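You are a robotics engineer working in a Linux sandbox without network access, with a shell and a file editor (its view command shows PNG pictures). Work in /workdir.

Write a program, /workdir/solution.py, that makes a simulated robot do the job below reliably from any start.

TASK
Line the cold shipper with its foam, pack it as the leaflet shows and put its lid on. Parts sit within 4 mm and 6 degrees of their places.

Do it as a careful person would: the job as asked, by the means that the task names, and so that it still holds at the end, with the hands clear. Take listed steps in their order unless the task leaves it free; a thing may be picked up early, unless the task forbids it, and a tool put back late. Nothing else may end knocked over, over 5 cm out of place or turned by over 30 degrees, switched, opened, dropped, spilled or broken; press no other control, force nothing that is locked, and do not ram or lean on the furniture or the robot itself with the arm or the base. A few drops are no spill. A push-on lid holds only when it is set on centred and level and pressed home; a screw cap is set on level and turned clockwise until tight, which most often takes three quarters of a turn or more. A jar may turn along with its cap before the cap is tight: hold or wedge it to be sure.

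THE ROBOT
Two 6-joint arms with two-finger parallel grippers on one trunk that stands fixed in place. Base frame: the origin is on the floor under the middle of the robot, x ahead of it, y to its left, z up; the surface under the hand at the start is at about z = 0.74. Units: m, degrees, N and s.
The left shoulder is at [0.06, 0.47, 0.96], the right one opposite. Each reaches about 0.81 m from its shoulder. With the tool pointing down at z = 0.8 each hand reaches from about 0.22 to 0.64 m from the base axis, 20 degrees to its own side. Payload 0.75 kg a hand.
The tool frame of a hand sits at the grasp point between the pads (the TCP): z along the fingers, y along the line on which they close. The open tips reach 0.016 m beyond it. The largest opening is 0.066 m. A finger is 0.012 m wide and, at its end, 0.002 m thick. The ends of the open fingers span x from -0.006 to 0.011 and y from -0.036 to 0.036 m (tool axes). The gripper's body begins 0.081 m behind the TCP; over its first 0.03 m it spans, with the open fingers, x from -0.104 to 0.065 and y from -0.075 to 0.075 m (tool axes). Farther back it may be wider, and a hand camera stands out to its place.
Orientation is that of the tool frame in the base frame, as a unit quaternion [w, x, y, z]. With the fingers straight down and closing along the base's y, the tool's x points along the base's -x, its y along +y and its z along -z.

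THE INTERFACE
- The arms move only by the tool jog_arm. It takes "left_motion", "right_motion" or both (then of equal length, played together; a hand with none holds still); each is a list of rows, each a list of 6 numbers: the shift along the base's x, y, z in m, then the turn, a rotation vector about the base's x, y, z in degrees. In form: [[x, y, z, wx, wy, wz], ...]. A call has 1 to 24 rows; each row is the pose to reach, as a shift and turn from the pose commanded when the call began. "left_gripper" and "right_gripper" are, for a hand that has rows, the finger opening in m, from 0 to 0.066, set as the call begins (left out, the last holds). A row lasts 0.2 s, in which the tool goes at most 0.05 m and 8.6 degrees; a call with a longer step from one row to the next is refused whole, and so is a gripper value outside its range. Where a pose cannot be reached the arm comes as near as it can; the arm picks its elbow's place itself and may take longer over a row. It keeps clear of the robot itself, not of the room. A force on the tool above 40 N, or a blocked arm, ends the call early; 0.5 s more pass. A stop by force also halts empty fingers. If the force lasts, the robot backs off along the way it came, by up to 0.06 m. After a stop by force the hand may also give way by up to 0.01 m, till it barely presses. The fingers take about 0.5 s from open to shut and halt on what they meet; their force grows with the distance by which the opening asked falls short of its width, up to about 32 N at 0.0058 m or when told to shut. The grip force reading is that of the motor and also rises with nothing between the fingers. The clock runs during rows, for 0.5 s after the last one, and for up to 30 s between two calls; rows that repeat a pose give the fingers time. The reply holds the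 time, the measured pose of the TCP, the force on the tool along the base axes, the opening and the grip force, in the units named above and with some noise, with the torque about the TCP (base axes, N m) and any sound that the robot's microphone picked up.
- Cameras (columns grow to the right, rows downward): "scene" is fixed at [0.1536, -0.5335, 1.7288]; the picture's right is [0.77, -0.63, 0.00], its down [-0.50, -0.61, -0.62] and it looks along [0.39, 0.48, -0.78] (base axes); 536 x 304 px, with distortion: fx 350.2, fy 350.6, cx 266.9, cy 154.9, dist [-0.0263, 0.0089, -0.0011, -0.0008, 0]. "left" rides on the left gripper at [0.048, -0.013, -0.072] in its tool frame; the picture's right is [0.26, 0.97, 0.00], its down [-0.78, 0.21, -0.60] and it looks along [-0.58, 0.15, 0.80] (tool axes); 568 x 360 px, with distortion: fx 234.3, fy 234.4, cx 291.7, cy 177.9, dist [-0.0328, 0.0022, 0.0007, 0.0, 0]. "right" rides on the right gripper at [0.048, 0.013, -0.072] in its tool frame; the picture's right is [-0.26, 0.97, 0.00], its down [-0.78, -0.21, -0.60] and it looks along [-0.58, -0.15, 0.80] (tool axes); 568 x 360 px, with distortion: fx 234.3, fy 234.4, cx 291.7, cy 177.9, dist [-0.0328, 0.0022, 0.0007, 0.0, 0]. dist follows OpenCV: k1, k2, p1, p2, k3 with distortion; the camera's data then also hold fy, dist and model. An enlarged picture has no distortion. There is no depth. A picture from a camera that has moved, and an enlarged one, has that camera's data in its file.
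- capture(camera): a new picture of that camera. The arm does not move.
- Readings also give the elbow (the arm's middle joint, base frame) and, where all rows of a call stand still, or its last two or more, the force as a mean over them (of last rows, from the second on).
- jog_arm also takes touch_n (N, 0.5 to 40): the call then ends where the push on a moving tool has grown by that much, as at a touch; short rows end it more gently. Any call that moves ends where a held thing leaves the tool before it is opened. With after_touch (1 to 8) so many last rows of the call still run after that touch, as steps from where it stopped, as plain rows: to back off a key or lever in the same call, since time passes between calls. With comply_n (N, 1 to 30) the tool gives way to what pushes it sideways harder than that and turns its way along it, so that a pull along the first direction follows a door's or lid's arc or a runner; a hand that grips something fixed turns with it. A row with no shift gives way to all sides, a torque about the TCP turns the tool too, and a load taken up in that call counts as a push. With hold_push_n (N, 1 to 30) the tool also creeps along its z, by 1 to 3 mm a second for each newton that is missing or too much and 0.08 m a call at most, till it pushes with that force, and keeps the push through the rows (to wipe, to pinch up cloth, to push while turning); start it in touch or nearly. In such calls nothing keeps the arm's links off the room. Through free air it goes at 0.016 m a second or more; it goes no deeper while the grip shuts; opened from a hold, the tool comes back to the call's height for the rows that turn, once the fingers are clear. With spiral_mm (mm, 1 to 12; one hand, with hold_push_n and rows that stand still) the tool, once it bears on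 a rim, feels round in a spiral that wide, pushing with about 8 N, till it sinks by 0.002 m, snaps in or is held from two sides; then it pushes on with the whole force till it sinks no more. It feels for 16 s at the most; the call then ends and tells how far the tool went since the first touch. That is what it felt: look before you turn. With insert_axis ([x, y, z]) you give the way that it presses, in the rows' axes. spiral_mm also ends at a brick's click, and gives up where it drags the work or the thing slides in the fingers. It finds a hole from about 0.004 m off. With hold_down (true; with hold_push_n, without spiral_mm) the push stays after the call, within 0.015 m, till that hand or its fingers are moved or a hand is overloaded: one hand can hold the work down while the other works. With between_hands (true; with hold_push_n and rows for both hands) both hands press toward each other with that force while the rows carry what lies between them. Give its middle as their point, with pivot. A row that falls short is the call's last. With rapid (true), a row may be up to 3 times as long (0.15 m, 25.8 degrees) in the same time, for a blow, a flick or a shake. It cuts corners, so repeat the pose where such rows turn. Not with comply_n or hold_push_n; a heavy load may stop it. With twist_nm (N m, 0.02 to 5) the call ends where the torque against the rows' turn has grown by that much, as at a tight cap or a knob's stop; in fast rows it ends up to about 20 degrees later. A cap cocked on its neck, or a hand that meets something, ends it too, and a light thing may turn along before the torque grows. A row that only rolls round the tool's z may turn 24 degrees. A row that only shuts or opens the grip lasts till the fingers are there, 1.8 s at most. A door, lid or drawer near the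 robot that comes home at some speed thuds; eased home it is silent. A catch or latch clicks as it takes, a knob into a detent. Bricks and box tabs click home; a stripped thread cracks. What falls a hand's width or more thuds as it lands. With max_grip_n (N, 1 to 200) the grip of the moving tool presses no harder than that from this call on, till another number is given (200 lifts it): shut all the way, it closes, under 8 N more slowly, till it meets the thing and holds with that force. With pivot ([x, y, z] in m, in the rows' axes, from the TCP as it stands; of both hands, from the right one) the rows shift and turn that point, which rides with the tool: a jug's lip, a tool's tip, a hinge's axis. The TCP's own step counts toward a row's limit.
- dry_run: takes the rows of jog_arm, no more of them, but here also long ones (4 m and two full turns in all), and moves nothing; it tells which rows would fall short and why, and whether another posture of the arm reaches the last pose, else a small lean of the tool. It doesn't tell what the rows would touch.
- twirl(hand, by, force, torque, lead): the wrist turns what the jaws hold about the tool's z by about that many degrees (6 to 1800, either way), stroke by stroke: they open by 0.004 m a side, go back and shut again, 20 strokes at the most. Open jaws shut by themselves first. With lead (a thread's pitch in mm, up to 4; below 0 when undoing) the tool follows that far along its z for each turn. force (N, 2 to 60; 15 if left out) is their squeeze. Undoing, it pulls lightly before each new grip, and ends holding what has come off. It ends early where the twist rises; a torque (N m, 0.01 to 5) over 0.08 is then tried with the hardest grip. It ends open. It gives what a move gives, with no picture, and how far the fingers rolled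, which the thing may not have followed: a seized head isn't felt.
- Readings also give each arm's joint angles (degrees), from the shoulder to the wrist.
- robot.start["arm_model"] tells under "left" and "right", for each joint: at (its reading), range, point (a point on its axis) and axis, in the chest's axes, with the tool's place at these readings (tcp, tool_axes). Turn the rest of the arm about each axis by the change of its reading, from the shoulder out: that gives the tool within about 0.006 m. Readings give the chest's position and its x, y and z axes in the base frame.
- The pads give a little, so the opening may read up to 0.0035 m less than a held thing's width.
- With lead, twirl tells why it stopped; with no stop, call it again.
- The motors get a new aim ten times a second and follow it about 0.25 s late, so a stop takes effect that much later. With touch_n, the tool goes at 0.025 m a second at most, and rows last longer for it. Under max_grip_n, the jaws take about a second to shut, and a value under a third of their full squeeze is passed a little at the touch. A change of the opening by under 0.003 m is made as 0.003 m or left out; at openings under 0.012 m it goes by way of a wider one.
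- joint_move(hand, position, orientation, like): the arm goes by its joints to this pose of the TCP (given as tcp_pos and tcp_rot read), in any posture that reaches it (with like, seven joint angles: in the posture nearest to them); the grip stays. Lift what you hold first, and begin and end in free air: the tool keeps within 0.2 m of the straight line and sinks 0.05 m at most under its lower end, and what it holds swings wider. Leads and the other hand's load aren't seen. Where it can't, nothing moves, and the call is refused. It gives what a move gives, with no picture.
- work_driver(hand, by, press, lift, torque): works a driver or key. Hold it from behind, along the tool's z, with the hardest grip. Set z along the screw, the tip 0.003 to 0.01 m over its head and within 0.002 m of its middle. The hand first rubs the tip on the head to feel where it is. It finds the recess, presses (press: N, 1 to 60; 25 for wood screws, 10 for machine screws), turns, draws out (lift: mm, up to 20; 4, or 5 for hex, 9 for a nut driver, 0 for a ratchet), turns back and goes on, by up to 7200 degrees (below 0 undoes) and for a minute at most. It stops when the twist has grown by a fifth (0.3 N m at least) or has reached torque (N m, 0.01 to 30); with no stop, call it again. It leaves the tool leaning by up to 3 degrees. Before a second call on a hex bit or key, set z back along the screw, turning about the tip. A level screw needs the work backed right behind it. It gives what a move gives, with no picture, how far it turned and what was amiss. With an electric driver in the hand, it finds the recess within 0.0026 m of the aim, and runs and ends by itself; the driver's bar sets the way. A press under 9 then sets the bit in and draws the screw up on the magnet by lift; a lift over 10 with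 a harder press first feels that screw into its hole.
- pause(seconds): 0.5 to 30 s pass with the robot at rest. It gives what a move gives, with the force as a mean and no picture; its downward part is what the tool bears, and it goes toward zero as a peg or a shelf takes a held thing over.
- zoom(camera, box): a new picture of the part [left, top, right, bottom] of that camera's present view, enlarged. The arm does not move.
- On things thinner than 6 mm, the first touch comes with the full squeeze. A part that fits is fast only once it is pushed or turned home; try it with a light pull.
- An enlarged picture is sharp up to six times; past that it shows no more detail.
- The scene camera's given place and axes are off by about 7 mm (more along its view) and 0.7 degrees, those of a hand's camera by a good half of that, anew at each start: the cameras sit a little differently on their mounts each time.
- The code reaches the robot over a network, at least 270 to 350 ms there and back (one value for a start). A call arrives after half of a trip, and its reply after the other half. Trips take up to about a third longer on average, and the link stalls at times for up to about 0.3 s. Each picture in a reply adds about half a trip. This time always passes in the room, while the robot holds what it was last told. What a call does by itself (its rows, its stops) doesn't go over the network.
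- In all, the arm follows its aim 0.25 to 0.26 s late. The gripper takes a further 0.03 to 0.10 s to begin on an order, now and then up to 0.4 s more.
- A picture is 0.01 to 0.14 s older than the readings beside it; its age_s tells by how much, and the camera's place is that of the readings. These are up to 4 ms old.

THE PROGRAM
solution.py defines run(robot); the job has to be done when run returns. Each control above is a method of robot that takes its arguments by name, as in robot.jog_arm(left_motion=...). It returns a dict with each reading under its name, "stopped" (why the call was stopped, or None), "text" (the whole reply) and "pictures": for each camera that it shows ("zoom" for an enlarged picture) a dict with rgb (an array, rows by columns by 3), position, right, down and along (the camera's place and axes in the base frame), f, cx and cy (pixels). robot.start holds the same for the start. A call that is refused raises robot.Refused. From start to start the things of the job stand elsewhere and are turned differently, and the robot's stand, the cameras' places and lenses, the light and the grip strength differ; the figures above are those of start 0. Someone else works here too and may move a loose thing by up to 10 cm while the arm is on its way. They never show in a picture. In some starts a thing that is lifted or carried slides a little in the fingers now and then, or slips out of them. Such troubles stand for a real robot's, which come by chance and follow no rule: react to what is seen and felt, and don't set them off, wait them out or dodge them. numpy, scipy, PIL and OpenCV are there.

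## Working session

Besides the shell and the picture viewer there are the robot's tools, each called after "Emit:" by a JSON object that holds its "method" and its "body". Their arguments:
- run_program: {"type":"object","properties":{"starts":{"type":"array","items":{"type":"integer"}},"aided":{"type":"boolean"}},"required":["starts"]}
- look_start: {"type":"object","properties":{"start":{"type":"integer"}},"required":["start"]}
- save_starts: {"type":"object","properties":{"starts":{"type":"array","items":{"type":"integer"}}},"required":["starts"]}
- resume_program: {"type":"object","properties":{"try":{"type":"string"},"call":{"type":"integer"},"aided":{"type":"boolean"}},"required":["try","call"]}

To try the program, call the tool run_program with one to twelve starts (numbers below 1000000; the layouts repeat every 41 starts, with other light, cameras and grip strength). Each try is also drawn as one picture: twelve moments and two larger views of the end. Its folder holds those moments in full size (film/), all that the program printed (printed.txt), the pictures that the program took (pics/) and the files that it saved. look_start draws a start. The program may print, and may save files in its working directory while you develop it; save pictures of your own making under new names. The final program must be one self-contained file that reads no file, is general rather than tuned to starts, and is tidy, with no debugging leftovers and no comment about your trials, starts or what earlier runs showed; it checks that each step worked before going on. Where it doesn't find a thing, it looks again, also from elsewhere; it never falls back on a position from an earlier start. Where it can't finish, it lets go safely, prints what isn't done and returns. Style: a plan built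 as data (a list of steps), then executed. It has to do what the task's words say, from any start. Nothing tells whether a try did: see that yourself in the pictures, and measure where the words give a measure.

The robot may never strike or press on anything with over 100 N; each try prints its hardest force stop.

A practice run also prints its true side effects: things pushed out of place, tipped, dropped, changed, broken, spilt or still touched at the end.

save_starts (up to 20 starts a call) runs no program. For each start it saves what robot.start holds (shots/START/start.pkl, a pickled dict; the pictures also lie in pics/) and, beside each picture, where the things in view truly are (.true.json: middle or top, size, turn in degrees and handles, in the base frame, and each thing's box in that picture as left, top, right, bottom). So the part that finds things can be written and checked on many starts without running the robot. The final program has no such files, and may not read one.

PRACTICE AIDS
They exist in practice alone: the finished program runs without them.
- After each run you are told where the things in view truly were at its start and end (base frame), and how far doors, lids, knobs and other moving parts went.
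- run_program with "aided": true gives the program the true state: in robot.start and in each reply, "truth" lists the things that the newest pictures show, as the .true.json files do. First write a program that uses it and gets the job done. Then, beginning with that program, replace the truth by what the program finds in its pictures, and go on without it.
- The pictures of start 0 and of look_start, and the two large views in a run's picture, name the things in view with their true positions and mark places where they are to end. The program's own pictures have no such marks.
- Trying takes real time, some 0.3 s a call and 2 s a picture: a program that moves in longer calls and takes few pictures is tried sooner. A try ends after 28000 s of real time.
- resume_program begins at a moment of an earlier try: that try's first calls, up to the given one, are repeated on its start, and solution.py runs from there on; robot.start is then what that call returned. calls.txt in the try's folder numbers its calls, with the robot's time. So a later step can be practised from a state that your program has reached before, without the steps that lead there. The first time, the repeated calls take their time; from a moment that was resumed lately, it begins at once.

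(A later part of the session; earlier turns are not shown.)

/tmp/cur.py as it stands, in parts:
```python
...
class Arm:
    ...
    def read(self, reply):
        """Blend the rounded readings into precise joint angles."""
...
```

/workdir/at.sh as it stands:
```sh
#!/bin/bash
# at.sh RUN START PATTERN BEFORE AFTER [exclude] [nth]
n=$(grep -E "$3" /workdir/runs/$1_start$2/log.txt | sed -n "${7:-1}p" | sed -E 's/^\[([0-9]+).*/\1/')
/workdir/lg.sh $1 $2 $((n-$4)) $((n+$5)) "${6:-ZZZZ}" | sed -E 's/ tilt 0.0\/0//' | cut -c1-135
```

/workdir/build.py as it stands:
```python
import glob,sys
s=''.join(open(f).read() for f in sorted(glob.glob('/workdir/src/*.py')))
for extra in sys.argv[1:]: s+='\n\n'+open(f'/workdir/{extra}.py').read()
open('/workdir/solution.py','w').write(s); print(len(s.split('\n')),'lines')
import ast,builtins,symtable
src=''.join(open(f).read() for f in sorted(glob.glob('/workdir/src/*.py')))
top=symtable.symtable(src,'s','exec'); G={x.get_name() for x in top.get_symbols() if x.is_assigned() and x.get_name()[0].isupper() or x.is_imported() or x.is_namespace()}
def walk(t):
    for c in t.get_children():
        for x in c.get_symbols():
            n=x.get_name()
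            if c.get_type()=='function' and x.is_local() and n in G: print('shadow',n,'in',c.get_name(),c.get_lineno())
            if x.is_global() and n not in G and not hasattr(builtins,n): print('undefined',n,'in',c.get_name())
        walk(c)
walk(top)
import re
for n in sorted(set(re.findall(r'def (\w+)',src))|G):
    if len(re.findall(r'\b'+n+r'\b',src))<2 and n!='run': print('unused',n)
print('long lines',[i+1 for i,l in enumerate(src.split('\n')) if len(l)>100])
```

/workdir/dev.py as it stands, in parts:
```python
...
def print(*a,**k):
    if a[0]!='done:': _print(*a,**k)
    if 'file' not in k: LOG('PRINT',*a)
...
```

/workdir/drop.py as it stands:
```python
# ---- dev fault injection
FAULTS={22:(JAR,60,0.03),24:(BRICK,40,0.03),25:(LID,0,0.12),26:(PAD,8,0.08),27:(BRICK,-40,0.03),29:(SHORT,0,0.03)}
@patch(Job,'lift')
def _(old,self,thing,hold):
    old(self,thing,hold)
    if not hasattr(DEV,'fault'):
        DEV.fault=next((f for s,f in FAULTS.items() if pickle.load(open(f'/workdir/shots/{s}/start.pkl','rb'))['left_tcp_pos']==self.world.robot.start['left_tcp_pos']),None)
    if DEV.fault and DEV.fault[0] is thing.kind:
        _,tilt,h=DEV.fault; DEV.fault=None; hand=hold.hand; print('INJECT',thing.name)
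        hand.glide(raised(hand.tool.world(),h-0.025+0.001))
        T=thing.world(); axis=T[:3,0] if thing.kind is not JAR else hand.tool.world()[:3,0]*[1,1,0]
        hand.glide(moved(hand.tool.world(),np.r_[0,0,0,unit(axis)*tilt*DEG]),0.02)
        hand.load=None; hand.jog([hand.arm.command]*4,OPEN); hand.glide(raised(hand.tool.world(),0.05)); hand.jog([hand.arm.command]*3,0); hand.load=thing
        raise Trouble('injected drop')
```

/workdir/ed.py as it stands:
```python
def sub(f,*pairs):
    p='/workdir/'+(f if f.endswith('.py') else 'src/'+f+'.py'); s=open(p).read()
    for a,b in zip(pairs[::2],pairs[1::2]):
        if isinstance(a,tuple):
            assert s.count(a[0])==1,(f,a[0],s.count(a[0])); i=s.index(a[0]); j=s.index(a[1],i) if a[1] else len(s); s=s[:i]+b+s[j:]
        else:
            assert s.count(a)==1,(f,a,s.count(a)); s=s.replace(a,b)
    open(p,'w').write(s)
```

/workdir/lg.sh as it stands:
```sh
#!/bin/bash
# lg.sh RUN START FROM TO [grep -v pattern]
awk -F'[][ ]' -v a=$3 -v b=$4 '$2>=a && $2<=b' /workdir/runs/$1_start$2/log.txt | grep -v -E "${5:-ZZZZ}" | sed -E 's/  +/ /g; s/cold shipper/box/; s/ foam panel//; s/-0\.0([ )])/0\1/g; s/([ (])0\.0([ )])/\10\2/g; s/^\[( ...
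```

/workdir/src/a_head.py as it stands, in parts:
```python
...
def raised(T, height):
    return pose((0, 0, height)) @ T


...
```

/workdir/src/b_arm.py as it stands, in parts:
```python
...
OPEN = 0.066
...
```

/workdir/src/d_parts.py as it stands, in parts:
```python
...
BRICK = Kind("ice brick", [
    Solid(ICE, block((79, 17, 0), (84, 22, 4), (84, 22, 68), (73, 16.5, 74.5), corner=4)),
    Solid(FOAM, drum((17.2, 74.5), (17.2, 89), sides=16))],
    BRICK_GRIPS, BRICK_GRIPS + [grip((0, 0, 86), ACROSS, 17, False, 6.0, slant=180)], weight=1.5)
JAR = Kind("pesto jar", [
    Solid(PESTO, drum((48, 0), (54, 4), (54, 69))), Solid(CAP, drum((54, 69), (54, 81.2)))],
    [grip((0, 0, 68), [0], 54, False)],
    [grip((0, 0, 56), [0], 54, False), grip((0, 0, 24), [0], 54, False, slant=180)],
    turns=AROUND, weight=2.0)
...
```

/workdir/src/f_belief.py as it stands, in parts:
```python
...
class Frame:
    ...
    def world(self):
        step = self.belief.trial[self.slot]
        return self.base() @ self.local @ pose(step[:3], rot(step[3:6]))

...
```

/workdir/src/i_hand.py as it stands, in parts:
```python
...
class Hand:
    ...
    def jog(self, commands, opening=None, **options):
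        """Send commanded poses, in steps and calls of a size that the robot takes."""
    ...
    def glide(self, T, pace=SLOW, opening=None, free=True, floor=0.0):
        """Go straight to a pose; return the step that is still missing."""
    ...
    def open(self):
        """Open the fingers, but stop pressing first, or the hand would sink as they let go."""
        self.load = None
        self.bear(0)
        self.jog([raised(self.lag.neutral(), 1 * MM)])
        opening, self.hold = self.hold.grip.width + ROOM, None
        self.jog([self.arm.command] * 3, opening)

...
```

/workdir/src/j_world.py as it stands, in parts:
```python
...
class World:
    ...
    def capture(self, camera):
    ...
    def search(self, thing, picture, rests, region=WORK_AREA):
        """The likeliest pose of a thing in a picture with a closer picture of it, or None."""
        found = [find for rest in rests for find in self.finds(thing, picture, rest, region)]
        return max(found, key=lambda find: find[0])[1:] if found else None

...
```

```bash
cd /workdir && tail -n +13 lie_after7.txt | cut -c1-120; cut -c1-190 plan_after.txt
```

```text
12/12 (0.48 -0.21 cap63)(0.46 -0.38 cap69)R62> IN SLjar R50> IN  37s
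13/13 (0.28 -0.40 cap179)up IN SLjar R50> IN  34s
14/14 (0.37 -0.26 cap-35)up R0> IN SLjar R50> IN  33s
15/15 (0.36 -0.27 cap11)up R30> IN SLjar R50> IN  39s
16/16 (0.39 -0.39 cap143)up IN R50> IN  22s
17/17 (0.46 -0.21 cap-69)(0.50 -0.35 cap-65)SLjar R50> IN R50> IN  33s
18/18 (0.45 -0.31 cap-4)up R0> IN SLjar R50> IN  35s
19/19 (0.36 0.08 cap-11)up IN SLjar R50> IN  27s
20/20 (0.46 -0.28 cap-101)(0.36 -0.35 cap63)SLjar R50> IN R50> IN  40s
21/21 (0.57 0.01 cap-111)up R10> IN R50> IN  26s
22/22 (0.36 -0.36 cap156)up IN SLjar R50> IN  25s
23/23 (0.64 0.16 cap-90)(0.37 -0.19 cap33)SLper R50> IN SLjar R50> L30> IN  44s
24/24 (0.45 -0.30 cap-8)(0.35 -0.39 cap-13)SLjar R50> IN R50> IN  36s
25/25 (0.53 -0.27 cap156)up R0> IN R50> IN  36s
26/26 (0.44 -0.27 cap-70)(0.37 -0.32 cap72)R50> IN R50> IN  29s
27/27 (0.46 -0.15 cap-164)up R0> IN R50> IN  28s
28/28 (0.35 -0.03 cap84)up T T T T T T SLper SLjar FAIL no hand can bring the pesto jar to its seat 56s
29/29 (0.42 -0.25 cap-83)(0.35 -0.19 cap175)R50> IN SLjar R50> IN  36s
0: (0.44 0.05 -7) |SLL10(0.38 0.09 -97)L0 3 |L10 4 |L10 5 |L20 1 |L0 0 |R0>e35 L20 3 |R10>e61 L30 5 |R0>e20 L10 4 |R50>e190 L10 4 |SLR41s-40(0.61 -0.30 -143)R30 2 78s
1: (0.42 0.10 56) |SLL0(0.33 0.07 86)L0 3 |L0 4 |L10 4 |L0 0 |L20 2 |R40 4 |R10 4 |R30>e218 L10 4 |R40>e226 R10 4 |R20 1 59s
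2: (0.48 0.08 -43) |SLL10(0.35 0.09 -102)L0 3 |L10 4 |L0 4 |L10 1 |L0 0 |L20 3 |R0>e45 L20 5 |R0>e105 R10 5 |R0>e18 L10 4 |R30 1 67s
3: (0.41 0.14 164) |SLL0(0.37 0.11 74)L0 3 |L0 4 |L10 4 |L0 0 |L10 1 |L20 3 |R0>e60 L30 2 |R0>e60 L10 4 |R0>e53 L10 4 |R30 2 53s
4: (0.47 0.15 -110) |SLL0(0.40 0.16 -95)L0 3 |L0 4 |L10 5 |L10 0 |L0 0 |R20>e72 L20 2 |R0>e68 L20 3 |R10>e35 L0 2 |R10>e42 L0 2 |SLR33s-32(0.58 -0.24 63)R10>e190 R50 5 77s
5: (0.54 0.05 1) |SLL20(0.43 0.12 -89)L0 3 |L10 5 |L10~11 9 |L20 2 |L0 0 |L30 4 |R0>e57 L30 6 |R0>e-5 L10 4 |R0>e-5 L10 4 |R50 5 71s
6: (0.47 0.11 146) |SLL10(0.34 0.07 86)L0 3 |L0 4 |L10 4 |L0 0 |L20 2 |L20 5 |R0 3 |L50>e230 L0 2 |R10 4 |R20 1 59s
7: (0.51 -0.01 -98) |SLR30(0.39 -0.01 -7)SLL0(0.36 0.00 7)L20 3 |L0 4 |L30 7 |L30 1 |L10 0 |R30 3 |R0 2 |R10 4 |R0 2 |R10 1 51s
8: (0.42 0.01 -109) |SLL0(0.36 -0.00 -109)L20 3 |L30 6 |L10 4 |L30 2 |L0 0 |R0 2 |R30 3 |R0 2 |R10 5 |R10 0 48s
9: (0.43 0.05 3) |SLL0(0.36 0.01 3)L20 3 |L0 4 |L30 6 |L30 2 |L0 0 |R30 3 |R0 2 |R10 5 |R0 2 |R10 1 39s
10: (0.41 0.05 -62) |SLL0(0.32 0.03 -91)L0 3 |L10 4 |L10 4 |L30 3 |L0 0 |R0 2 |R30 3 |R0 2 |R10 5 |R10 0 53s
11: (0.58 0.09 87) |SLL20(0.49 0.10 117)L0 4 |SLL0(0.41 0.22 117)L0 4 |L10 5 |L0 0 |L10 1 |R10>e21 L0 2 |R10>e110 L30 3 |L0 3 |R10>e58 L0 2 |R10>e56 L30 2 59s
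12: (0.57 0.10 29) |SLL10(0.42 0.14 0)L0 3 |L0 4 |L10 5 |L20 1 |L0 0 |L40 3 |R10>e57 L10 3 |R10>e47 L0 2 |R10>e35 L0 2 |R20>e55 L40 3 68s
13: (0.52 0.01 57) |SLR0(0.32 0.03 87)L0 3 |L0 4 |L10 4 |L0 0 |L30 3 |R30 3 |R0 2 |R10 5 |R0 2 |R10 0 53s
14: (0.46 0.08 -106) |SLL0(0.38 0.11 -91)L0 3 |L10 4 |L10 5 |L20 1 |L0 0 |R0>e57 L20 3 |R0>e57 L30 5 |R0>e35 L10 4 |R0>e20 L10 4 |R40 2 67s
15: (0.51 -0.04 12) |SLR20(0.36 0.06 72)L0 3 |L0 4 |L10 4 |L0 0 |L20 1 |L20 4 |R0 3 |R30>e215 L10 4 |R10 4 |R20 2 63s
16: (0.46 0.01 25) |SLL0(0.35 -0.02 -4)L20 3 |L10 4 |L40 6 |L30 3 |L10 0 |R20 2 |R0 2 |R0 3 |R0 2 |R30 2 43s
17: (0.54 0.07 -167) |SLL10(0.42 0.10 178)L0 3 |L10 4 |L10 5 |L0 0 |L30 2 |R0>e57 L20 4 |R0>e57 L20 2 |R0>e35 L10 3 |R0>e17 L10 4 |R20>e40 L40 3 63s
18: (0.42 0.12 -26) |SLL0(0.33 0.11 -87)L0 3 |L0 4 |L0 4 |L10 1 |L0 0 |R0>e60 L20 2 |SLL0(0.33 -0.01 -87)R30 2 |R0 1 |R0 3 |R20 1 54s
19: (0.55 0.12 -114) |SLL0(0.50 0.19 -174)L0 3 |L10 4 |L10 5 |L0 0 |L30 3 |R30>e182 L20 4 |L30 2 |L0 1 |L0 3 |SLR25s-16(0.58 -0.24 -115)R10>e55 L30 2 61s
20: (0.46 0.17 -10) |SLL0(0.35 0.11 19)L0 3 |L0 4 |L0 4 |L0 0 |L0 0 |L10 1 |L30 4 |R0>e63 L10 4 |R0>e56 L10 4 |R30 2 59s
21: (0.48 0.12 -163) |SLL0(0.42 0.13 -178)L0 3 |L10 4 |L10 5 |L0 0 |L20 2 |L20 4 |R10>e72 L20 2 |R40>e35 L0 2 |R10>e35 L0 3 |R30>e55 L40 3 59s
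22: (0.45 0.03 180) |SLL0(0.37 -0.00 180)L20 3 |L30 7 |L10 4 |L10 0 |L30 3 |R0 3 |R30 3 |R0 2 |R10 5 |R20 1 49s
23: (0.44 0.12 -8) |L0 3 |L10 4 |L10 6 |L30 3 |L0 0 |R20>e65 L20 2 |R10>e65 L20 4 |SLL0(0.41 -0.06 6)R0 3 |L40>e3 R0 3 |R10 2 46s
24: (0.49 0.08 9) |SLL0(0.39 0.08 9)L0 3 |L0 4 |L10 5 |L20 1 |L0 0 |L30 3 |SLL0(0.37 -0.04 -6)R0 2 |R0 2 |R0 3 |R10 1 53s
25: (0.46 0.10 87) |SLL0(0.41 0.12 72)L0 3 |L0 4 |L10 6 |L0 0 |L10 1 |L20 3 |R0>e57 L30 3 |R0>e42 L10 5 |R0>e32 L10 4 |R40 3 73s
26: (0.47 0.09 -9) |SLL10(0.39 0.10 -99)L0 3 |L10 4 |L10 5 |L20 1 |L0 0 |R0>e57 L20 3 |R0>e42 L20 5 |R0>e27 L10 4 |R0>e12 L10 4 |R40 2 58s
27: (0.44 0.15 51) |L0 3 |L0 4 |L0 7 |L0 0 |L0 1 |L20 4 |L30 4 |R0>e47 L10 5 |R0>e35 L10 4 |R50 4 55s
28: (0.53 0.04 -110) |SLL20(0.42 0.10 175)L0 3 |L10 4 |L10 5 |L0 0 |L30 3 |R10>e57 L10 4 |R10>e143 L40 4 |L20>e65 L0 1 |R0>e50 L10 4 |R10>e25 L40 3 65s
29: (0.42 0.16 110) |L0 3 |L0 4 |L10 5 |L0 0 |L20 2 |L20 5 |L40 4 |R0>e50 L10 4 |R0>e57 L10 4 |R20>e40 L40 3 52s
```

```bash
cd /workdir && python3 - <<'EOF'
from ed import sub
sub('drop.py',("FAULTS=","\n@patch"),"FAULTS={24:(BRICK,-40,0.04),27:(BRICK,40,0.04),8:(BRICK,-40,0.04),13:(BRICK,40,0.04),16:(BRICK,-40,0.04),9:(JAR,60,0.03)}",
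"""        hand.load=None; hand.jog([hand.arm.command]*4,OPEN); hand.glide(raised(hand.tool.world(),0.05)); hand.jog([hand.arm.command]*3,0); hand.load=thing
""","""        try: hand.load=None; hand.jog([hand.arm.command]*4,OPEN); hand.glide(raised(hand.tool.world(),0.05),free=False); hand.jog([hand.arm.command]*3,0)
        finally: hand.load=thing
""")
EOF
python3 build.py dev drop
```

```text
2173 lines
long lines []
```

Emit:
{"method": "run_program", "body": {"starts": [24,27,8,13,16,9], "aided": true}}

```text
start 24: the program ran to its end; ended at 1175 s after 712 calls; force stops 0; side effects: none; picture: runs/042_start24/film.png
truly, at the start (base frame, m): cold shipper middle [0.492, 0.079, 0.781], turned 9.0 degrees; foam floor pad middle [0.363, 0.325, 0.784], turned -92.0 degrees; long foam panel middle [0.59, 0.33, 0.788], turned -90.0 degrees; short foam panel middle [0.48, 0.394, 0.788], turned -90.0 degrees; ice brick middle [0.379, -0.113, 0.784], turned -81.0 degrees; frozen pesto jar middle [0.37, -0.327, 0.781], turned 106.0 degrees; long foam panel middle [0.535, 0.33, 0.788], turned -90.0 degrees; short foam panel middle [0.48, 0.266, 0.788], turned -90.0 degrees; ice brick middle [0.306, -0.174, 0.784], turned -78.0 degrees; frozen pesto jar middle [0.282, -0.457, 0.781], turned 81.0 degrees; shipper lid middle [0.591, -0.289, 0.768], turned -67.0 degrees; cold shipper leaflet middle [0.792, 0.131, 0.873], turned -87.0 degrees
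truly, at the end (base frame, m): cold shipper middle [0.332, 0.227, 0.781], turned 83.0 degrees; shipper lid middle [0.332, 0.227, 0.852], turned 83.0 degrees
truly, parts that move: brown pizza box lid flap turns from 90 (shut) to 0 (open) degrees: 0 at the start, 0 to 0 on the way, 0 at the end; brown pizza box left lid wing turns from 90 (shut) to 0 (open) degrees: 0 at the start, 0 to 0 on the way, 0 at the end; brown pizza box lid turns from 90 (shut) to 0 (open) degrees: -0 at the start, -0 to -0 on the way, -0 at the end; brown pizza box left back ear turns from 90 (shut) to 0 (open) degrees: 0 at the start, 0 to 0 on the way, 0 at the end; brown pizza box back wall turns from 90 (shut) to 0 (open) degrees: -0 at the start, -0 to -0 on the way, -0 at the end; brown pizza box right lid wing turns from 90 (shut) to 0 (open) degrees: 0 at the start, 0 to 0 on the way, 0 at the end
trouble: the foam floor pad has been moved
INJECT ice brick
trouble: injected drop
trouble: stopped in row 3 (right hand): the held thing left the tool; the commanded pose is now the measured one
done: lay the floor pad in (0.6 mm and 0.2 degrees off)
done: stand the first long panel in (0.3 mm and 0.3 degrees off)
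done: stand the second long panel in (0.4 mm and 1.1 degrees off)
done: stand the first short panel in (0.9 mm and 0.3 degrees off)
done: stand the second short panel in (1.1 mm and 0.4 degrees off)
done: put the first ice brick in its slot (1.3 mm and 0.8 degrees off)
done: put the second ice brick in its slot (0.7 mm and 0.2 degrees off)
done: put the first jar in its pocket (0.6 mm and 0.9 degrees off)
done: put the second jar in its pocket (1.4 mm and 5.1 degrees off)
done: put the lid on (0.6 mm and 0.4 degrees off)
calls 712 pics 354 clock 1174 real 1395 cpu 180

start 27: the program ran to its end; ended at 1300 s after 612 calls; force stops 0; side effects: none; picture: runs/042_start27/film.png
truly, at the start (base frame, m): cold shipper middle [0.438, 0.153, 0.781], turned 52.0 degrees; foam floor pad middle [0.405, 0.442, 0.784], turned -89.0 degrees; long foam panel middle [0.64, 0.43, 0.788], turned -90.0 degrees; short foam panel middle [0.53, 0.494, 0.788], turned -90.0 degrees; ice brick middle [0.426, -0.058, 0.784], turned -96.0 degrees; frozen pesto jar middle [0.398, -0.33, 0.781], turned -134.0 degrees; long foam panel middle [0.585, 0.43, 0.788], turned -90.0 degrees; short foam panel middle [0.53, 0.366, 0.788], turned -90.0 degrees; ice brick middle [0.396, -0.112, 0.784], turned -89.0 degrees; frozen pesto jar middle [0.463, -0.198, 0.781], turned -179.0 degrees; shipper lid middle [0.59, -0.16, 0.768], turned -90.0 degrees
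truly, at the end (base frame, m): cold shipper middle [0.438, 0.154, 0.781], turned 53.0 degrees; foam floor pad middle [0.438, 0.152, 0.788], turned -127.0 degrees; long foam panel middle [0.485, 0.117, 0.804], turned -127.0 degrees; short foam panel middle [0.374, 0.069, 0.804], turned 143.0 degrees; ice brick middle [0.501, -0.045, 0.799], turned -103.0 degrees; frozen pesto jar middle [0.398, -0.33, 0.781], turned -134.0 degrees; long foam panel middle [0.39, 0.191, 0.804], turned -128.0 degrees; short foam panel middle [0.502, 0.238, 0.804], turned -37.0 degrees; ice brick middle [0.396, -0.112, 0.784], turned -89.0 degrees; frozen pesto jar middle [0.463, -0.198, 0.781], turned -179.0 degrees; shipper lid middle [0.601, -0.163, 0.768], turned -95.0 degrees; frozen sausage stromboli middle [0.525, -0.408, 0.756], turned -87.0 degrees; brown pizza box lid flap middle [0.48, -0.492, 0.741], turned to 0.0 degrees (shut 90.0, open 0.0)
truly, parts that move: brown pizza box lid flap turns from 90 (shut) to 0 (open) degrees: 0 at the start, 0 to 0 on the way, 0 at the end; brown pizza box left lid wing turns from 90 (shut) to 0 (open) degrees: 0 at the start, 0 to 0 on the way, 0 at the end; brown pizza box lid turns from 90 (shut) to 0 (open) degrees: -0 at the start, -0 to -0 on the way, -0 at the end; brown pizza box left back ear turns from 90 (shut) to 0 (open) degrees: 0 at the start, 0 to 0 on the way, 0 at the end; brown pizza box left side turns from 90 (shut) to 0 (open) degrees: 0 at the start, 0 to 0 on the way, 0 at the end; brown pizza box back wall turns from 90 (shut) to 0 (open) degrees: -0 at the start, -0 to -0 on the way, -0 at the end; brown pizza box right lid wing turns from 90 (shut) to 0 (open) degrees: 0 at the start, 0 to 0 on the way, 0 at the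 end
INJECT ice brick
trouble: injected drop
trouble: not found: ice brick
trouble: not found: ice brick
trouble: not found: ice brick
trouble: not found: ice brick
trouble: not found: ice brick
trouble: not found: ice brick
trouble: not found: ice brick
done: lay the floor pad in (1.3 mm and 0.2 degrees off)
done: stand the first long panel in (0.3 mm and 0.5 degrees off)
done: stand the second long panel in (1.0 mm and 0.2 degrees off)
done: stand the first short panel in (0.4 mm and 0.5 degrees off)
done: stand the second short panel in (1.2 mm and 0.2 degrees off)
NOT done: put the first ice brick in its slot
NOT done: put the second ice brick in its slot
NOT done: put the first jar in its pocket
NOT done: put the second jar in its pocket
NOT done: put the lid on
calls 612 pics 372 clock 1300 real 1535 cpu 453

start 8: the program ran to its end; ended at 1051 s after 590 calls; force stops 0; side effects: none; picture: runs/042_start8/film.png
truly, at the start (base frame, m): cold shipper middle [0.417, 0.014, 0.781], turned -109.0 degrees; foam floor pad middle [0.35, 0.293, 0.784], turned 98.0 degrees; long foam panel middle [0.59, 0.28, 0.788], turned -90.0 degrees; short foam panel middle [0.48, 0.344, 0.788], turned -90.0 degrees; ice brick middle [0.34, -0.202, 0.784], turned -74.0 degrees; frozen pesto jar middle [0.373, -0.384, 0.781], turned 122.0 degrees; long foam panel middle [0.535, 0.28, 0.788], turned -90.0 degrees; short foam panel middle [0.48, 0.216, 0.788], turned -90.0 degrees; ice brick middle [0.469, -0.169, 0.784], turned -68.0 degrees; frozen pesto jar middle [0.322, -0.485, 0.781], turned -25.0 degrees; shipper lid middle [0.617, -0.327, 0.768], turned -175.0 degrees
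truly, at the end (base frame, m): cold shipper middle [0.389, -0.018, 0.781], turned -6.0 degrees; foam floor pad middle [0.389, -0.018, 0.788], turned 174.0 degrees; long foam panel middle [0.396, 0.042, 0.804], turned -6.0 degrees; short foam panel middle [0.495, -0.029, 0.804], turned 84.0 degrees; ice brick middle [0.469, -0.026, 0.8], turned -6.0 degrees; frozen pesto jar middle [0.354, -0.016, 0.797], turned 126.0 degrees; long foam panel middle [0.383, -0.077, 0.804], turned -6.0 degrees; short foam panel middle [0.284, -0.007, 0.804], turned 84.0 degrees; ice brick middle [0.309, -0.01, 0.8], turned -6.0 degrees; frozen pesto jar middle [0.425, -0.022, 0.797], turned -83.0 degrees; shipper lid middle [0.39, -0.018, 0.852], turned 174.0 degrees; frozen sausage stromboli middle [0.475, -0.558, 0.756], turned -87.0 degrees; brown pizza box lid flap middle [0.43, -0.642, 0.741], turned to 0.0 degrees (shut 90.0, open 0.0)
truly, parts that move: brown pizza box left lid wing turns from 90 (shut) to 0 (open) degrees: 0 at the start, 0 to 0 on the way, 0 at the end; brown pizza box left back ear turns from 90 (shut) to 0 (open) degrees: 0 at the start, 0 to 0 on the way, 0 at the end; brown pizza box lid turns from 90 (shut) to 0 (open) degrees: -0 at the start, -0 to -0 on the way, -0 at the end; brown pizza box lid flap turns from 90 (shut) to 0 (open) degrees: 0 at the start, 0 to 0 on the way, 0 at the end; brown pizza box back wall turns from 90 (shut) to 0 (open) degrees: -0 at the start, -0 to -0 on the way, -0 at the end; brown pizza box right lid wing turns from 90 (shut) to 0 (open) degrees: 0 at the start, 0 to 0 on the way, 0 at the end
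trouble: the foam floor pad has been moved
INJECT ice brick
trouble: injected drop
trouble: stopped in row 11 (right hand): the held thing left the tool; the commanded pose is now the measured one
done: lay the floor pad in (0.8 mm and 0.2 degrees off)
done: stand the first long panel in (0.2 mm and 0.2 degrees off)
done: stand the second long panel in (1.0 mm and 0.2 degrees off)
done: stand the first short panel in (0.8 mm and 0.2 degrees off)
done: stand the second short panel in (0.8 mm and 0.2 degrees off)
done: put the first ice brick in its slot (0.5 mm and 0.2 degrees off)
done: put the second ice brick in its slot (0.4 mm and 0.7 degrees off)
done: put the first jar in its pocket (1.3 mm and 0.6 degrees off)
done: put the second jar in its pocket (0.7 mm and 0.9 degrees off)
done: put the lid on (0.6 mm and 0.3 degrees off)
calls 590 pics 282 clock 1051 real 1257 cpu 165

start 13: the program ran to its end; ended at 1141 s after 528 calls; force stops 0; side effects: ship ice on the floor; picture: runs/042_start13/film.png
truly, at the start (base frame, m): cold shipper middle [0.517, 0.013, 0.781], turned 57.0 degrees; foam floor pad middle [0.349, 0.305, 0.784], turned -95.0 degrees; long foam panel middle [0.59, 0.28, 0.788], turned -90.0 degrees; short foam panel middle [0.48, 0.344, 0.788], turned -90.0 degrees; ice brick middle [0.464, -0.193, 0.784], turned -116.0 degrees; frozen pesto jar middle [0.312, -0.323, 0.781], turned 81.0 degrees; long foam panel middle [0.535, 0.28, 0.788], turned -90.0 degrees; short foam panel middle [0.48, 0.216, 0.788], turned -90.0 degrees; ice brick middle [0.338, -0.179, 0.784], turned -103.0 degrees; frozen pesto jar middle [0.333, -0.469, 0.781], turned -56.0 degrees; shipper lid middle [0.613, -0.384, 0.768], turned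 -155.0 degrees
truly, at the end (base frame, m): cold shipper middle [0.322, 0.03, 0.781], turned 87.0 degrees; foam floor pad middle [0.322, 0.029, 0.788], turned -93.0 degrees; long foam panel middle [0.383, 0.027, 0.804], turned -93.0 degrees; short foam panel middle [0.318, -0.076, 0.804], turned -3.0 degrees; ice brick middle [0.442, -0.234, 0.751], turned 82.0 degrees; frozen pesto jar middle [0.31, -0.323, 0.781], turned 81.0 degrees; long foam panel middle [0.262, 0.033, 0.804], turned -93.0 degrees; short foam panel middle [0.328, 0.136, 0.804], turned -3.0 degrees; ice brick middle [0.292, -0.467, 0.011], turned 80.0 degrees; frozen pesto jar middle [0.333, -0.469, 0.781], turned -56.0 degrees; shipper lid middle [0.613, -0.384, 0.768], turned -155.0 degrees; frozen sausage stromboli middle [0.475, -0.558, 0.756], turned -87.0 degrees
truly, parts that move: brown pizza box lid flap turns from 90 (shut) to 0 (open) degrees: 0 at the start, 0 to 0 on the way, 0 at the end; brown pizza box left lid wing turns from 90 (shut) to 0 (open) degrees: 0 at the start, 0 to 0 on the way, 0 at the end; brown pizza box lid turns from 90 (shut) to 0 (open) degrees: -0 at the start, -0 to -0 on the way, -0 at the end; brown pizza box left back ear turns from 90 (shut) to 0 (open) degrees: 0 at the start, 0 to 0 on the way, 0 at the end; brown pizza box right lid wing turns from 90 (shut) to 0 (open) degrees: 0 at the start, 0 to 0 on the way, 0 at the end
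INJECT ice brick
trouble: injected drop
trouble: stopped in row 6 (right hand): the held thing left the tool; the commanded pose is now the measured one
trouble: stopped in row 11 (right hand): the held thing left the tool; the commanded pose is now the measured one
trouble: not found: ice brick
trouble: not found: ice brick
trouble: not found: ice brick
trouble: not found: ice brick
done: lay the floor pad in (0.5 mm and 0.2 degrees off)
done: stand the first long panel in (0.7 mm and 0.3 degrees off)
done: stand the second long panel in (0.6 mm and 0.2 degrees off)
done: stand the first short panel in (1.1 mm and 0.4 degrees off)
done: stand the second short panel in (0.6 mm and 0.6 degrees off)
NOT done: put the first ice brick in its slot
NOT done: put the second ice brick in its slot
NOT done: put the first jar in its pocket
NOT done: put the second jar in its pocket
NOT done: put the lid on
calls 528 pics 263 clock 1140 real 1314 cpu 298

start 16: the program ran to its end; ended at 910 s after 565 calls; force stops 0; side effects: none; picture: runs/042_start16/film.png
truly, at the start (base frame, m): cold shipper middle [0.458, 0.01, 0.781], turned 25.0 degrees; foam floor pad middle [0.342, 0.26, 0.784], turned -91.0 degrees; long foam panel middle [0.59, 0.28, 0.788], turned -90.0 degrees; short foam panel middle [0.48, 0.344, 0.788], turned -90.0 degrees; ice brick middle [0.448, -0.156, 0.784], turned -122.0 degrees; frozen pesto jar middle [0.339, -0.369, 0.781], turned -60.0 degrees; long foam panel middle [0.535, 0.28, 0.788], turned -90.0 degrees; short foam panel middle [0.48, 0.216, 0.788], turned -90.0 degrees; ice brick middle [0.307, -0.191, 0.784], turned -75.0 degrees; frozen pesto jar middle [0.391, -0.477, 0.781], turned 63.0 degrees; shipper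 lid middle [0.692, -0.282, 0.768], turned 169.0 degrees
truly, at the end (base frame, m): cold shipper middle [0.356, 0.002, 0.781], turned 54.0 degrees; foam floor pad middle [0.355, 0.002, 0.788], turned -126.0 degrees; long foam panel middle [0.405, -0.034, 0.804], turned 54.0 degrees; short foam panel middle [0.293, -0.083, 0.804], turned -36.0 degrees; ice brick middle [0.307, -0.063, 0.8], turned -126.0 degrees; frozen pesto jar middle [0.377, 0.032, 0.797], turned -62.0 degrees; long foam panel middle [0.307, 0.037, 0.804], turned 54.0 degrees; short foam panel middle [0.417, 0.088, 0.804], turned -36.0 degrees; ice brick middle [0.401, 0.067, 0.8], turned -126.0 degrees; frozen pesto jar middle [0.334, -0.028, 0.797], turned 126.0 degrees; shipper lid middle [0.356, 0.002, 0.852], turned -126.0 degrees; frozen sausage stromboli middle [0.475, -0.558, 0.756], turned -87.0 degrees; brown pizza box lid flap middle [0.43, -0.642, 0.741], turned to 0.0 degrees (shut 90.0, open 0.0)
truly, parts that move: brown pizza box lid flap turns from 90 (shut) to 0 (open) degrees: 0 at the start, 0 to 0 on the way, 0 at the end; brown pizza box left lid wing turns from 90 (shut) to 0 (open) degrees: 0 at the start, 0 to 0 on the way, 0 at the end; brown pizza box left back ear turns from 90 (shut) to 0 (open) degrees: 0 at the start, 0 to 0 on the way, 0 at the end; brown pizza box lid turns from 90 (shut) to 0 (open) degrees: -0 at the start, -0 to -0 on the way, -0 at the end; brown pizza box right lid wing turns from 90 (shut) to 0 (open) degrees: 0 at the start, 0 to 0 on the way, 0 at the end
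INJECT ice brick
trouble: injected drop
done: lay the floor pad in (0.4 mm and 0.4 degrees off)
done: stand the first long panel in (0.4 mm and 0.5 degrees off)
done: stand the second long panel in (0.7 mm and 0.2 degrees off)
done: stand the first short panel in (1.7 mm and 0.5 degrees off)
done: stand the second short panel in (0.5 mm and 0.6 degrees off)
done: put the first ice brick in its slot (1.1 mm and 0.6 degrees off)
done: put the second ice brick in its slot (1.3 mm and 0.5 degrees off)
done: put the first jar in its pocket (1.0 mm and 0.5 degrees off)
done: put the second jar in its pocket (1.3 mm and 0.4 degrees off)
done: put the lid on (0.3 mm and 0.2 degrees off)
calls 565 pics 277 clock 910 real 1135 cpu 135

start 9: the program ran to its end; ended at 720 s after 473 calls; force stops 0; side effects: none; picture: runs/042_start9/film.png
truly, at the start (base frame, m): cold shipper middle [0.433, 0.05, 0.781], turned 3.0 degrees; foam floor pad middle [0.352, 0.295, 0.784], turned -87.0 degrees; long foam panel middle [0.59, 0.28, 0.788], turned -90.0 degrees; short foam panel middle [0.48, 0.344, 0.788], turned -90.0 degrees; ice brick middle [0.354, -0.142, 0.784], turned -62.0 degrees; frozen pesto jar middle [0.502, -0.107, 0.781], turned -92.0 degrees; long foam panel middle [0.535, 0.28, 0.788], turned -90.0 degrees; short foam panel middle [0.48, 0.216, 0.788], turned -90.0 degrees; ice brick middle [0.477, -0.189, 0.784], turned -117.0 degrees; frozen pesto jar middle [0.291, -0.343, 0.781], turned 85.0 degrees; shipper lid middle [0.508, -0.364, 0.768], turned 172.0 degrees; cold shipper leaflet middle [0.789, 0.031, 0.873], turned -93.0 degrees
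truly, at the end (base frame, m): cold shipper middle [0.347, 0.02, 0.781], turned 3.0 degrees; foam floor pad middle [0.348, 0.021, 0.788], turned -177.0 degrees; long foam panel middle [0.351, -0.04, 0.804], turned 3.0 degrees; ice brick middle [0.427, 0.025, 0.8], turned -177.0 degrees; frozen pesto jar middle [0.383, 0.023, 0.797], turned -134.0 degrees; long foam panel middle [0.345, 0.08, 0.804], turned 3.0 degrees; short foam panel middle [0.453, 0.024, 0.804], turned -87.0 degrees; ice brick middle [0.267, 0.017, 0.8], turned 3.0 degrees; frozen pesto jar middle [0.312, 0.019, 0.797], turned 63.0 degrees; shipper lid middle [0.347, 0.019, 0.852], turned -177.0 degrees; frozen sausage stromboli middle [0.475, -0.558, 0.756], turned -87.0 degrees
truly, parts that move: brown pizza box lid flap turns from 90 (shut) to 0 (open) degrees: 0 at the start, 0 to 0 on the way, 0 at the end; brown pizza box left lid wing turns from 90 (shut) to 0 (open) degrees: 0 at the start, 0 to 0 on the way, 0 at the end; brown pizza box lid turns from 90 (shut) to 0 (open) degrees: -0 at the start, -0 to -0 on the way, -0 at the end; brown pizza box left back ear turns from 90 (shut) to 0 (open) degrees: 0 at the start, 0 to 0 on the way, 0 at the end; brown pizza box right lid wing turns from 90 (shut) to 0 (open) degrees: 0 at the start, 0 to 0 on the way, 0 at the end
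INJECT pesto jar
trouble: the right hand was held back
done: lay the floor pad in (0.3 mm and 0.2 degrees off)
done: stand the first long panel in (0.9 mm and 0.1 degrees off)
done: stand the second long panel in (0.9 mm and 0.2 degrees off)
done: stand the first short panel in (0.9 mm and 0.5 degrees off)
done: stand the second short panel in (0.7 mm and 0.5 degrees off)
done: put the first ice brick in its slot (1.0 mm and 0.4 degrees off)
done: put the second ice brick in its slot (0.5 mm and 0.3 degrees off)
done: put the first jar in its pocket (0.4 mm and 0.5 degrees off)
done: put the second jar in its pocket (0.6 mm and 0.8 degrees off)
done: put the lid on (1.4 mm and 0.2 degrees off)
calls 473 pics 236 clock 719 real 940 cpu 96
```

```bash
cd /workdir; for s in 13 8 24; do echo == $s; grep -E "PRINT|GRASP|search|PLACED" runs/042_start$s/log.txt | awk '/INJECT/{f=1} f' | grep -v -E "done|none" | cut -c1-150 | head -30; done
```

```text
== 13
[270 436] PRINT INJECT ice brick
[275 449] PRINT trouble: injected drop
[290 471] search ice brick 139 (0.346 -0.186) -22
[294 495] GRASP ice brick right (0.467 -0.195 0.835) head 64 lean 30 w17
[312 533] PRINT trouble: stopped in row 6 (right hand): the held thing left the tool; the commanded pose is now the measured one
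[326 553] search ice brick 154 (0.454 -0.190) -12
[330 577] GRASP ice brick right (0.316 -0.265 0.757) head 67 lean 28 w17
[351 622] GRASP ice brick right (0.348 -0.229 0.756) head -38 lean 40 w17
[373 671] PRINT trouble: stopped in row 11 (right hand): the held thing left the tool; the commanded pose is now the measured one
[412 786] PRINT trouble: not found: ice brick
[448 899] PRINT trouble: not found: ice brick
[486 1010] PRINT trouble: not found: ice brick
[524 1122] PRINT trouble: not found: ice brick
[528 1140] PRINT calls 528 pics 263 clock 1140 real 1314 cpu 298
== 8
[268 439] PRINT INJECT ice brick
[273 451] PRINT trouble: injected drop
[287 474] search ice brick 143 (0.374 -0.234) -158
[291 498] GRASP ice brick right (0.474 -0.171 0.835) head 113 lean 30 w17
[326 558] search cold shipper 165 (0.347 -0.000) 72
[331 567] PLACED ice brick est(80.1 -0.5 60.3) yaw -0.5 tilt 0.1 true(80.6 -0.8 60.0) yaw 0 tilt 0
[331 567] GRASP cold shipper left (0.300 0.052 0.816) head -108 lean 0 w22
[352 609] GRASP ice brick right (0.341 -0.142 0.756) head 112 lean 40 w17
[370 649] PRINT trouble: stopped in row 11 (right hand): the held thing left the tool; the commanded pose is now the measured one
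[383 673] search ice brick 187 (0.379 -0.106) 10
[387 694] GRASP ice brick right (0.395 -0.187 0.756) head 100 lean 40 w17
[408 734] GRASP cold shipper left (0.383 0.182 0.816) head -94 lean 0 w22
[431 783] GRASP ice brick right (0.405 -0.221 0.756) head -63 lean 40 w17
[469 850] PLACED ice brick est(-79.3 0.4 60.5) yaw 0.1 tilt 0.1 true(-80.4 -0.4 60.0) yaw 0 tilt 0
[469 850] GRASP pesto jar right (0.384 -0.385 0.816) head -10 lean 0 w54
[508 917] PLACED pesto jar est(35.6 1.2 56.4) yaw -0.2 tilt 0.8 true(36.0 1.8 57.0) yaw 42 tilt 0
[508 917] GRASP pesto jar right (0.331 -0.485 0.816) head 55 lean 10 w54
[549 985] PLACED pesto jar est(-35.6 0.6 56.3) yaw 30.4 tilt 0.9 true(-36.2 0.2 57.0) yaw 13 tilt 0
[549 985] GRASP shipper lid right (0.623 -0.324 0.794) head 6 lean 20 w16
[588 1042] PLACED shipper lid est(-0.5 -0.2 112.2) yaw 0.2 tilt 0.2 true(-1.0 -0.1 112.0) yaw 0 tilt 0
[590 1051] PRINT calls 590 pics 282 clock 1051 real 1257 cpu 165
== 24
[284 449] PRINT INJECT ice brick
[289 460] PRINT trouble: injected drop
[312 511] search ice brick 157 (0.430 -0.143) -148
[316 526] GRASP ice brick right (0.309 -0.179 0.835) head 102 lean 30 w17
[358 594] PLACED ice brick est(80.1 -1.0 60.0) yaw -0.6 tilt 0.3 true(80.7 -1.7 60.0) yaw 0 tilt 0
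[358 594] GRASP cold shipper left (0.313 0.064 0.816) head -170 lean 0 w22
[379 642] GRASP ice brick right (0.382 -0.058 0.756) head 122 lean 40 w17
[410 695] GRASP ice brick left (0.376 0.011 0.834) head -60 lean 10 w17
[455 758] PLACED ice brick est(-79.8 0.2 60.1) yaw 0.1 tilt 0.4 true(-79.8 1.3 60.0) yaw 0 tilt 0
[455 758] GRASP pesto jar right (0.377 -0.325 0.816) head -11 lean 10 w54
[486 810] GRASP pesto jar left (0.334 0.006 0.816) head -106 lean 0 w54
[529 876] PLACED pesto jar est(35.3 -0.2 56.7) yaw 45.0 tilt 0.4 true(36.2 0.4 57.0) yaw -17 tilt 0
[529 876] GRASP pesto jar right (0.290 -0.457 0.816) head -4 lean 0 w54
[559 927] GRASP pesto jar left (0.320 -0.009 0.816) head -107 lean 0 w54
[606 995] PLACED pesto jar est(-36.0 -0.3 55.5) yaw 30.5 tilt 4.7 true(-36.3 0.6 57.0) yaw 28 tilt 0
[606 995] GRASP shipper lid right (0.598 -0.287 0.794) head -66 lean 0 w16
[623 1023] PRINT trouble: stopped in row 3 (right hand): the held thing left the tool; the commanded pose is now the measured one
[636 1048] search shipper lid 317 (0.597 -0.282) 114
[640 1062] GRASP shipper lid right (0.597 -0.284 0.794) head -66 lean 0 w16
[669 1109] GRASP shipper lid left (0.377 -0.078 0.794) head -90 lean 30 w16
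[711 1169] PLACED shipper lid est(-0.3 -0.2 112.5) yaw -0.0 tilt 0.4 true(0.0 0.0 112.0) yaw 0 tilt 0
[712 1174] PRINT calls 712 pics 354 clock 1174 real 1395 cpu 180
```

```bash
cd /workdir && for n in 1 2; do ./at.sh 042 13 "TEXT.*left the tool" 7 0 "mem|finger|fit" $n; echo; done;  ./at.sh 042 8 "TEXT.*left the tool" 7 0 "mem|finger|fit"; echo; ./at.sh 042 24 "TEXT.*left the tool" 7 0 "mem|finger|fit"; cat a_slip.py
```

```text
305 glide r (467 -196 835) by (-0 0 -18) miss (-0.1 -0.7 -0.3 -0.1 0.1 -0.1) F (2 1 3) w42.6
308 glide r (467 -195 861) by (0 0 25) miss (-0.1 0.5 0.5 -0.1 -0.1 0.1) F (-0 0 -6) w15.7
310 glide l (370 390 1000) by (68 191 -52) miss (-0.3 0.2 1.1 -0.1 -0.3 -0.2) F (-6 -1 -3) w66.1
311 TEXT jog_arm [stopped in row 6 (right hand): the held thing left the tool; the commanded pose is now the measured one]

365 glide r (347 -228 756) by (1 0 -24) miss (-0.9 -0.7 -2.2 0.1 0 -0.1) F (-4 -3 8) w42.6
367 glide r (347 -229 756) by (-1 -1 -2) miss (-1.5 -1.4 -2.6 0 -0.1 0.3) F (2 0 6) w42.6
369 glide r (348 -228 783) by (0 0 25) miss (-1.2 -0.5 -0.3 0.2 0.1 0.3) F (6 3 -7) w15.7
370 glide l (370 390 1000) by (120 319 0) miss (-2.2 0.3 -1.5 -0.4 0.4 0.1) F (-6 0 -4) w66.1
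371 glide r (349 -228 893) by (0 0 110) miss (-0.3 -1.9 -2.5 -0.1 0.3 0.5) F (-1 2 -7) w15.7
372 TEXT jog_arm [heard: thud, thud, stopped in row 11 (right hand): the held thing left the tool; the commanded pose is now the measur

363 glide r (341 -141 756) by (-0 -1 -24) miss (0 -0.6 -0.8 0 0 -0.1) F (-4 -7 4) w42.5
366 glide r (342 -140 781) by (0 0 25) miss (0.1 0.9 1.2 0.3 0.1 0.1) F (3 7 -7) w15.5
367 glide r (342 -141 891) by (0 0 111) miss (0.1 -0.5 -0.6 -0.1 0.1 0.2) F (-1 1 -6) w15.5
369 TEXT jog_arm [heard: thud, stopped in row 11 (right hand): the held thing left the tool; the commanded pose is now the measured one

615 glide r (597 -286 827) by (-3 1 -25) miss (0.4 -0.9 0 0 0.3 0) F (2 0 3) w42.0
616 glide r (597 -286 817) by (0 -1 -10) miss (1.2 1.2 2.0 0.1 -0.1 0) F (-5 -1 2) w42.0
618 glide r (597 -286 794) by (1 1 -21) miss (0 -0.4 -1.3 0 0.2 0) F (3 0 3) w42.0
621 glide r (596 -285 819) by (0 0 25) miss (-0.9 -1.0 -2.1 -0.1 0.4 0.1) F (-0 -0 -5) w15.0
622 TEXT jog_arm [stopped in row 3 (right hand): the held thing left the tool; the commanded pose is now the measured one]
import glob,re,sys
for f in sorted(glob.glob('runs/0[1-9]*_start*/log.txt')):
    if f[5:8]<(sys.argv[1] if len(sys.argv)>1 else '0'): continue
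    L=open(f).read().split('\n')
    for i,l in enumerate(L):
        if 'PRINT' in l and 'trouble' in l and ('left the' in l or 'has left' in l):
            j=i
            while 'GRASP' not in L[j]: j-=1
            h='l' if ' left ' in L[j] else 'r'
            g=[x for x in L[j:i] if ' glide '+h in x]
            k=[x for x in L[i:i+12] if ' glide '+h in x][:1]
            s=[x for x in L[i:] if 'search' in x and 'none' not in x][:1]
            sh=lambda x:re.sub(r' miss.*F \([^)]*\)','',x).replace('  glide '+h,'')
            print(f[5:-8],L[j].split('GRASP')[1],l.split('trouble')[1][:22]); print('    ',' '.join(sh(x) for x in g[-2:]),'|| next',*[sh(x) for x in k],*[x.split('search')[1] for x in s])
```

```bash
cd /workdir && grep -E "^ *(370|371|372|373)[ :.]" runs/042_start13/calls.txt | cut -c1-600; ./lg.sh 042 13 372 376 "mem|finger|fit"; echo; ./lg.sh 042 8 369 373 "mem|finger|fit"; echo; echo "lying-brick lifts in all logs and what followed:"; python3 - <<'EOF'
import glob,re
for f in sorted(glob.glob('/workdir/runs/0*_start*/log.txt')):
    L=open(f).read().split('\n')
    for i,l in enumerate(L):
        m=re.search(r'GRASP ice brick (\w)\w+ \((\S+) (\S+) 0\.7[56]\d\) (.*)',l)
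        if m:
            j=i+1
            while j<len(L) and not re.search('GRASP|PRINT trouble|PLACED',L[j]): j+=1
            g=[x for x in L[i:j] if ' glide '+m[1] in x and float(x.split(' w')[-1])<20]
            up=any('by (0 0 25)' in x for x in g)
            if up: print(f[14:-8],m[2],m[3],m[4],'->',L[j][L[j].find(']')+1:][:70] if j<len(L) else '')
EOF
```

```text
370 664.0 s jog_arm
371 666.4 s jog_arm
372 669.8 s jog_arm
373 670.9 s joint_move
372 TEXT jog_arm [heard: thud, thud, stopped in row 11 (right hand): the held thing left the tool; the commanded pose is now the measured one]
373 TEXT joint_move [heard: thud]
373 PRINT trouble: stopped in row 11 (right hand): the held thing left the tool; the commanded pose is now the measured one

369 TEXT jog_arm [heard: thud, stopped in row 11 (right hand): the held thing left the tool; the commanded pose is now the measured one]
370 PRINT trouble: stopped in row 11 (right hand): the held thing left the tool; the commanded pose is now the measured one

lying-brick lifts in all logs and what followed:
023_start12 0.489 -0.145 head -50 lean 16 w17 -> 
023_start16 0.410 -0.198 head -114 lean 28 w17 -> 
029_start24 0.311 -0.169 head 116 lean 40 w17 -> 
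031_start108 0.432 -0.027 head 85 lean 40 w17 ->  PLACED ice brick est(-79.5 1.2 60.2) yaw -0.6 tilt 0.6 true(-81.2 1.3
034_start190 0.359 -0.027 head 83 lean 40 w17 ->  PLACED ice brick est(-79.0 0.1 60.1) yaw 0.0 tilt 0.4 true(-81.2 -0.1
042_start13 0.348 -0.229 head -38 lean 40 w17 ->  PRINT trouble: stopped in row 11 (right hand): the held thing left th
042_start16 0.489 -0.105 head 46 lean 0 w17 ->  GRASP ice brick right (0.394 -0.228 0.833) head 119 lean 0 w17
042_start24 0.382 -0.058 head 122 lean 40 w17 ->  GRASP ice brick left (0.376 0.011 0.834) head -60 lean 10 w17
042_start8 0.341 -0.142 head 112 lean 40 w17 ->  PRINT trouble: stopped in row 11 (right hand): the held thing left th
042_start8 0.405 -0.221 head -63 lean 40 w17 ->  PLACED ice brick est(-79.3 0.4 60.5) yaw 0.1 tilt 0.1 true(-80.4 -0.4
```

View /workdir/runs/042_start27/film.png

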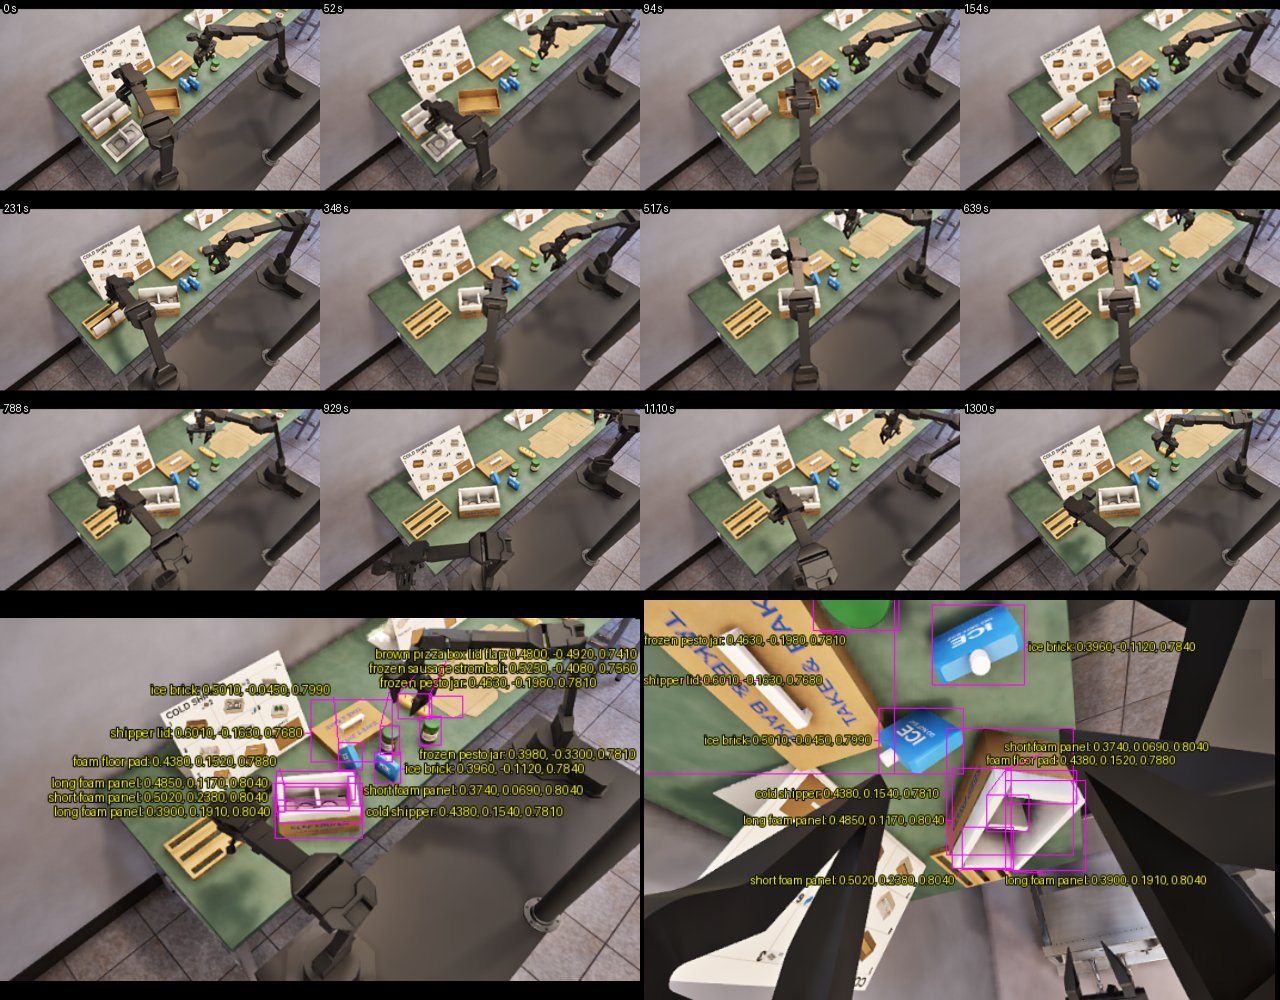

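```bash
cd /workdir && cat > solution.py <<'EOF'
def run(robot):
    for c in ("right", "scene"):
        r = robot.capture(camera=c)
        print(c, r["right_tcp_pos"], r["right_tcp_rot"], r["right_width"], r["right_finger_force"],
              [(t["centre"], t.get("tilt"), t["yaw"]) for t in r["truth"] if t["name"] == "ice brick"])
EOF
```

```text
(no output)
```

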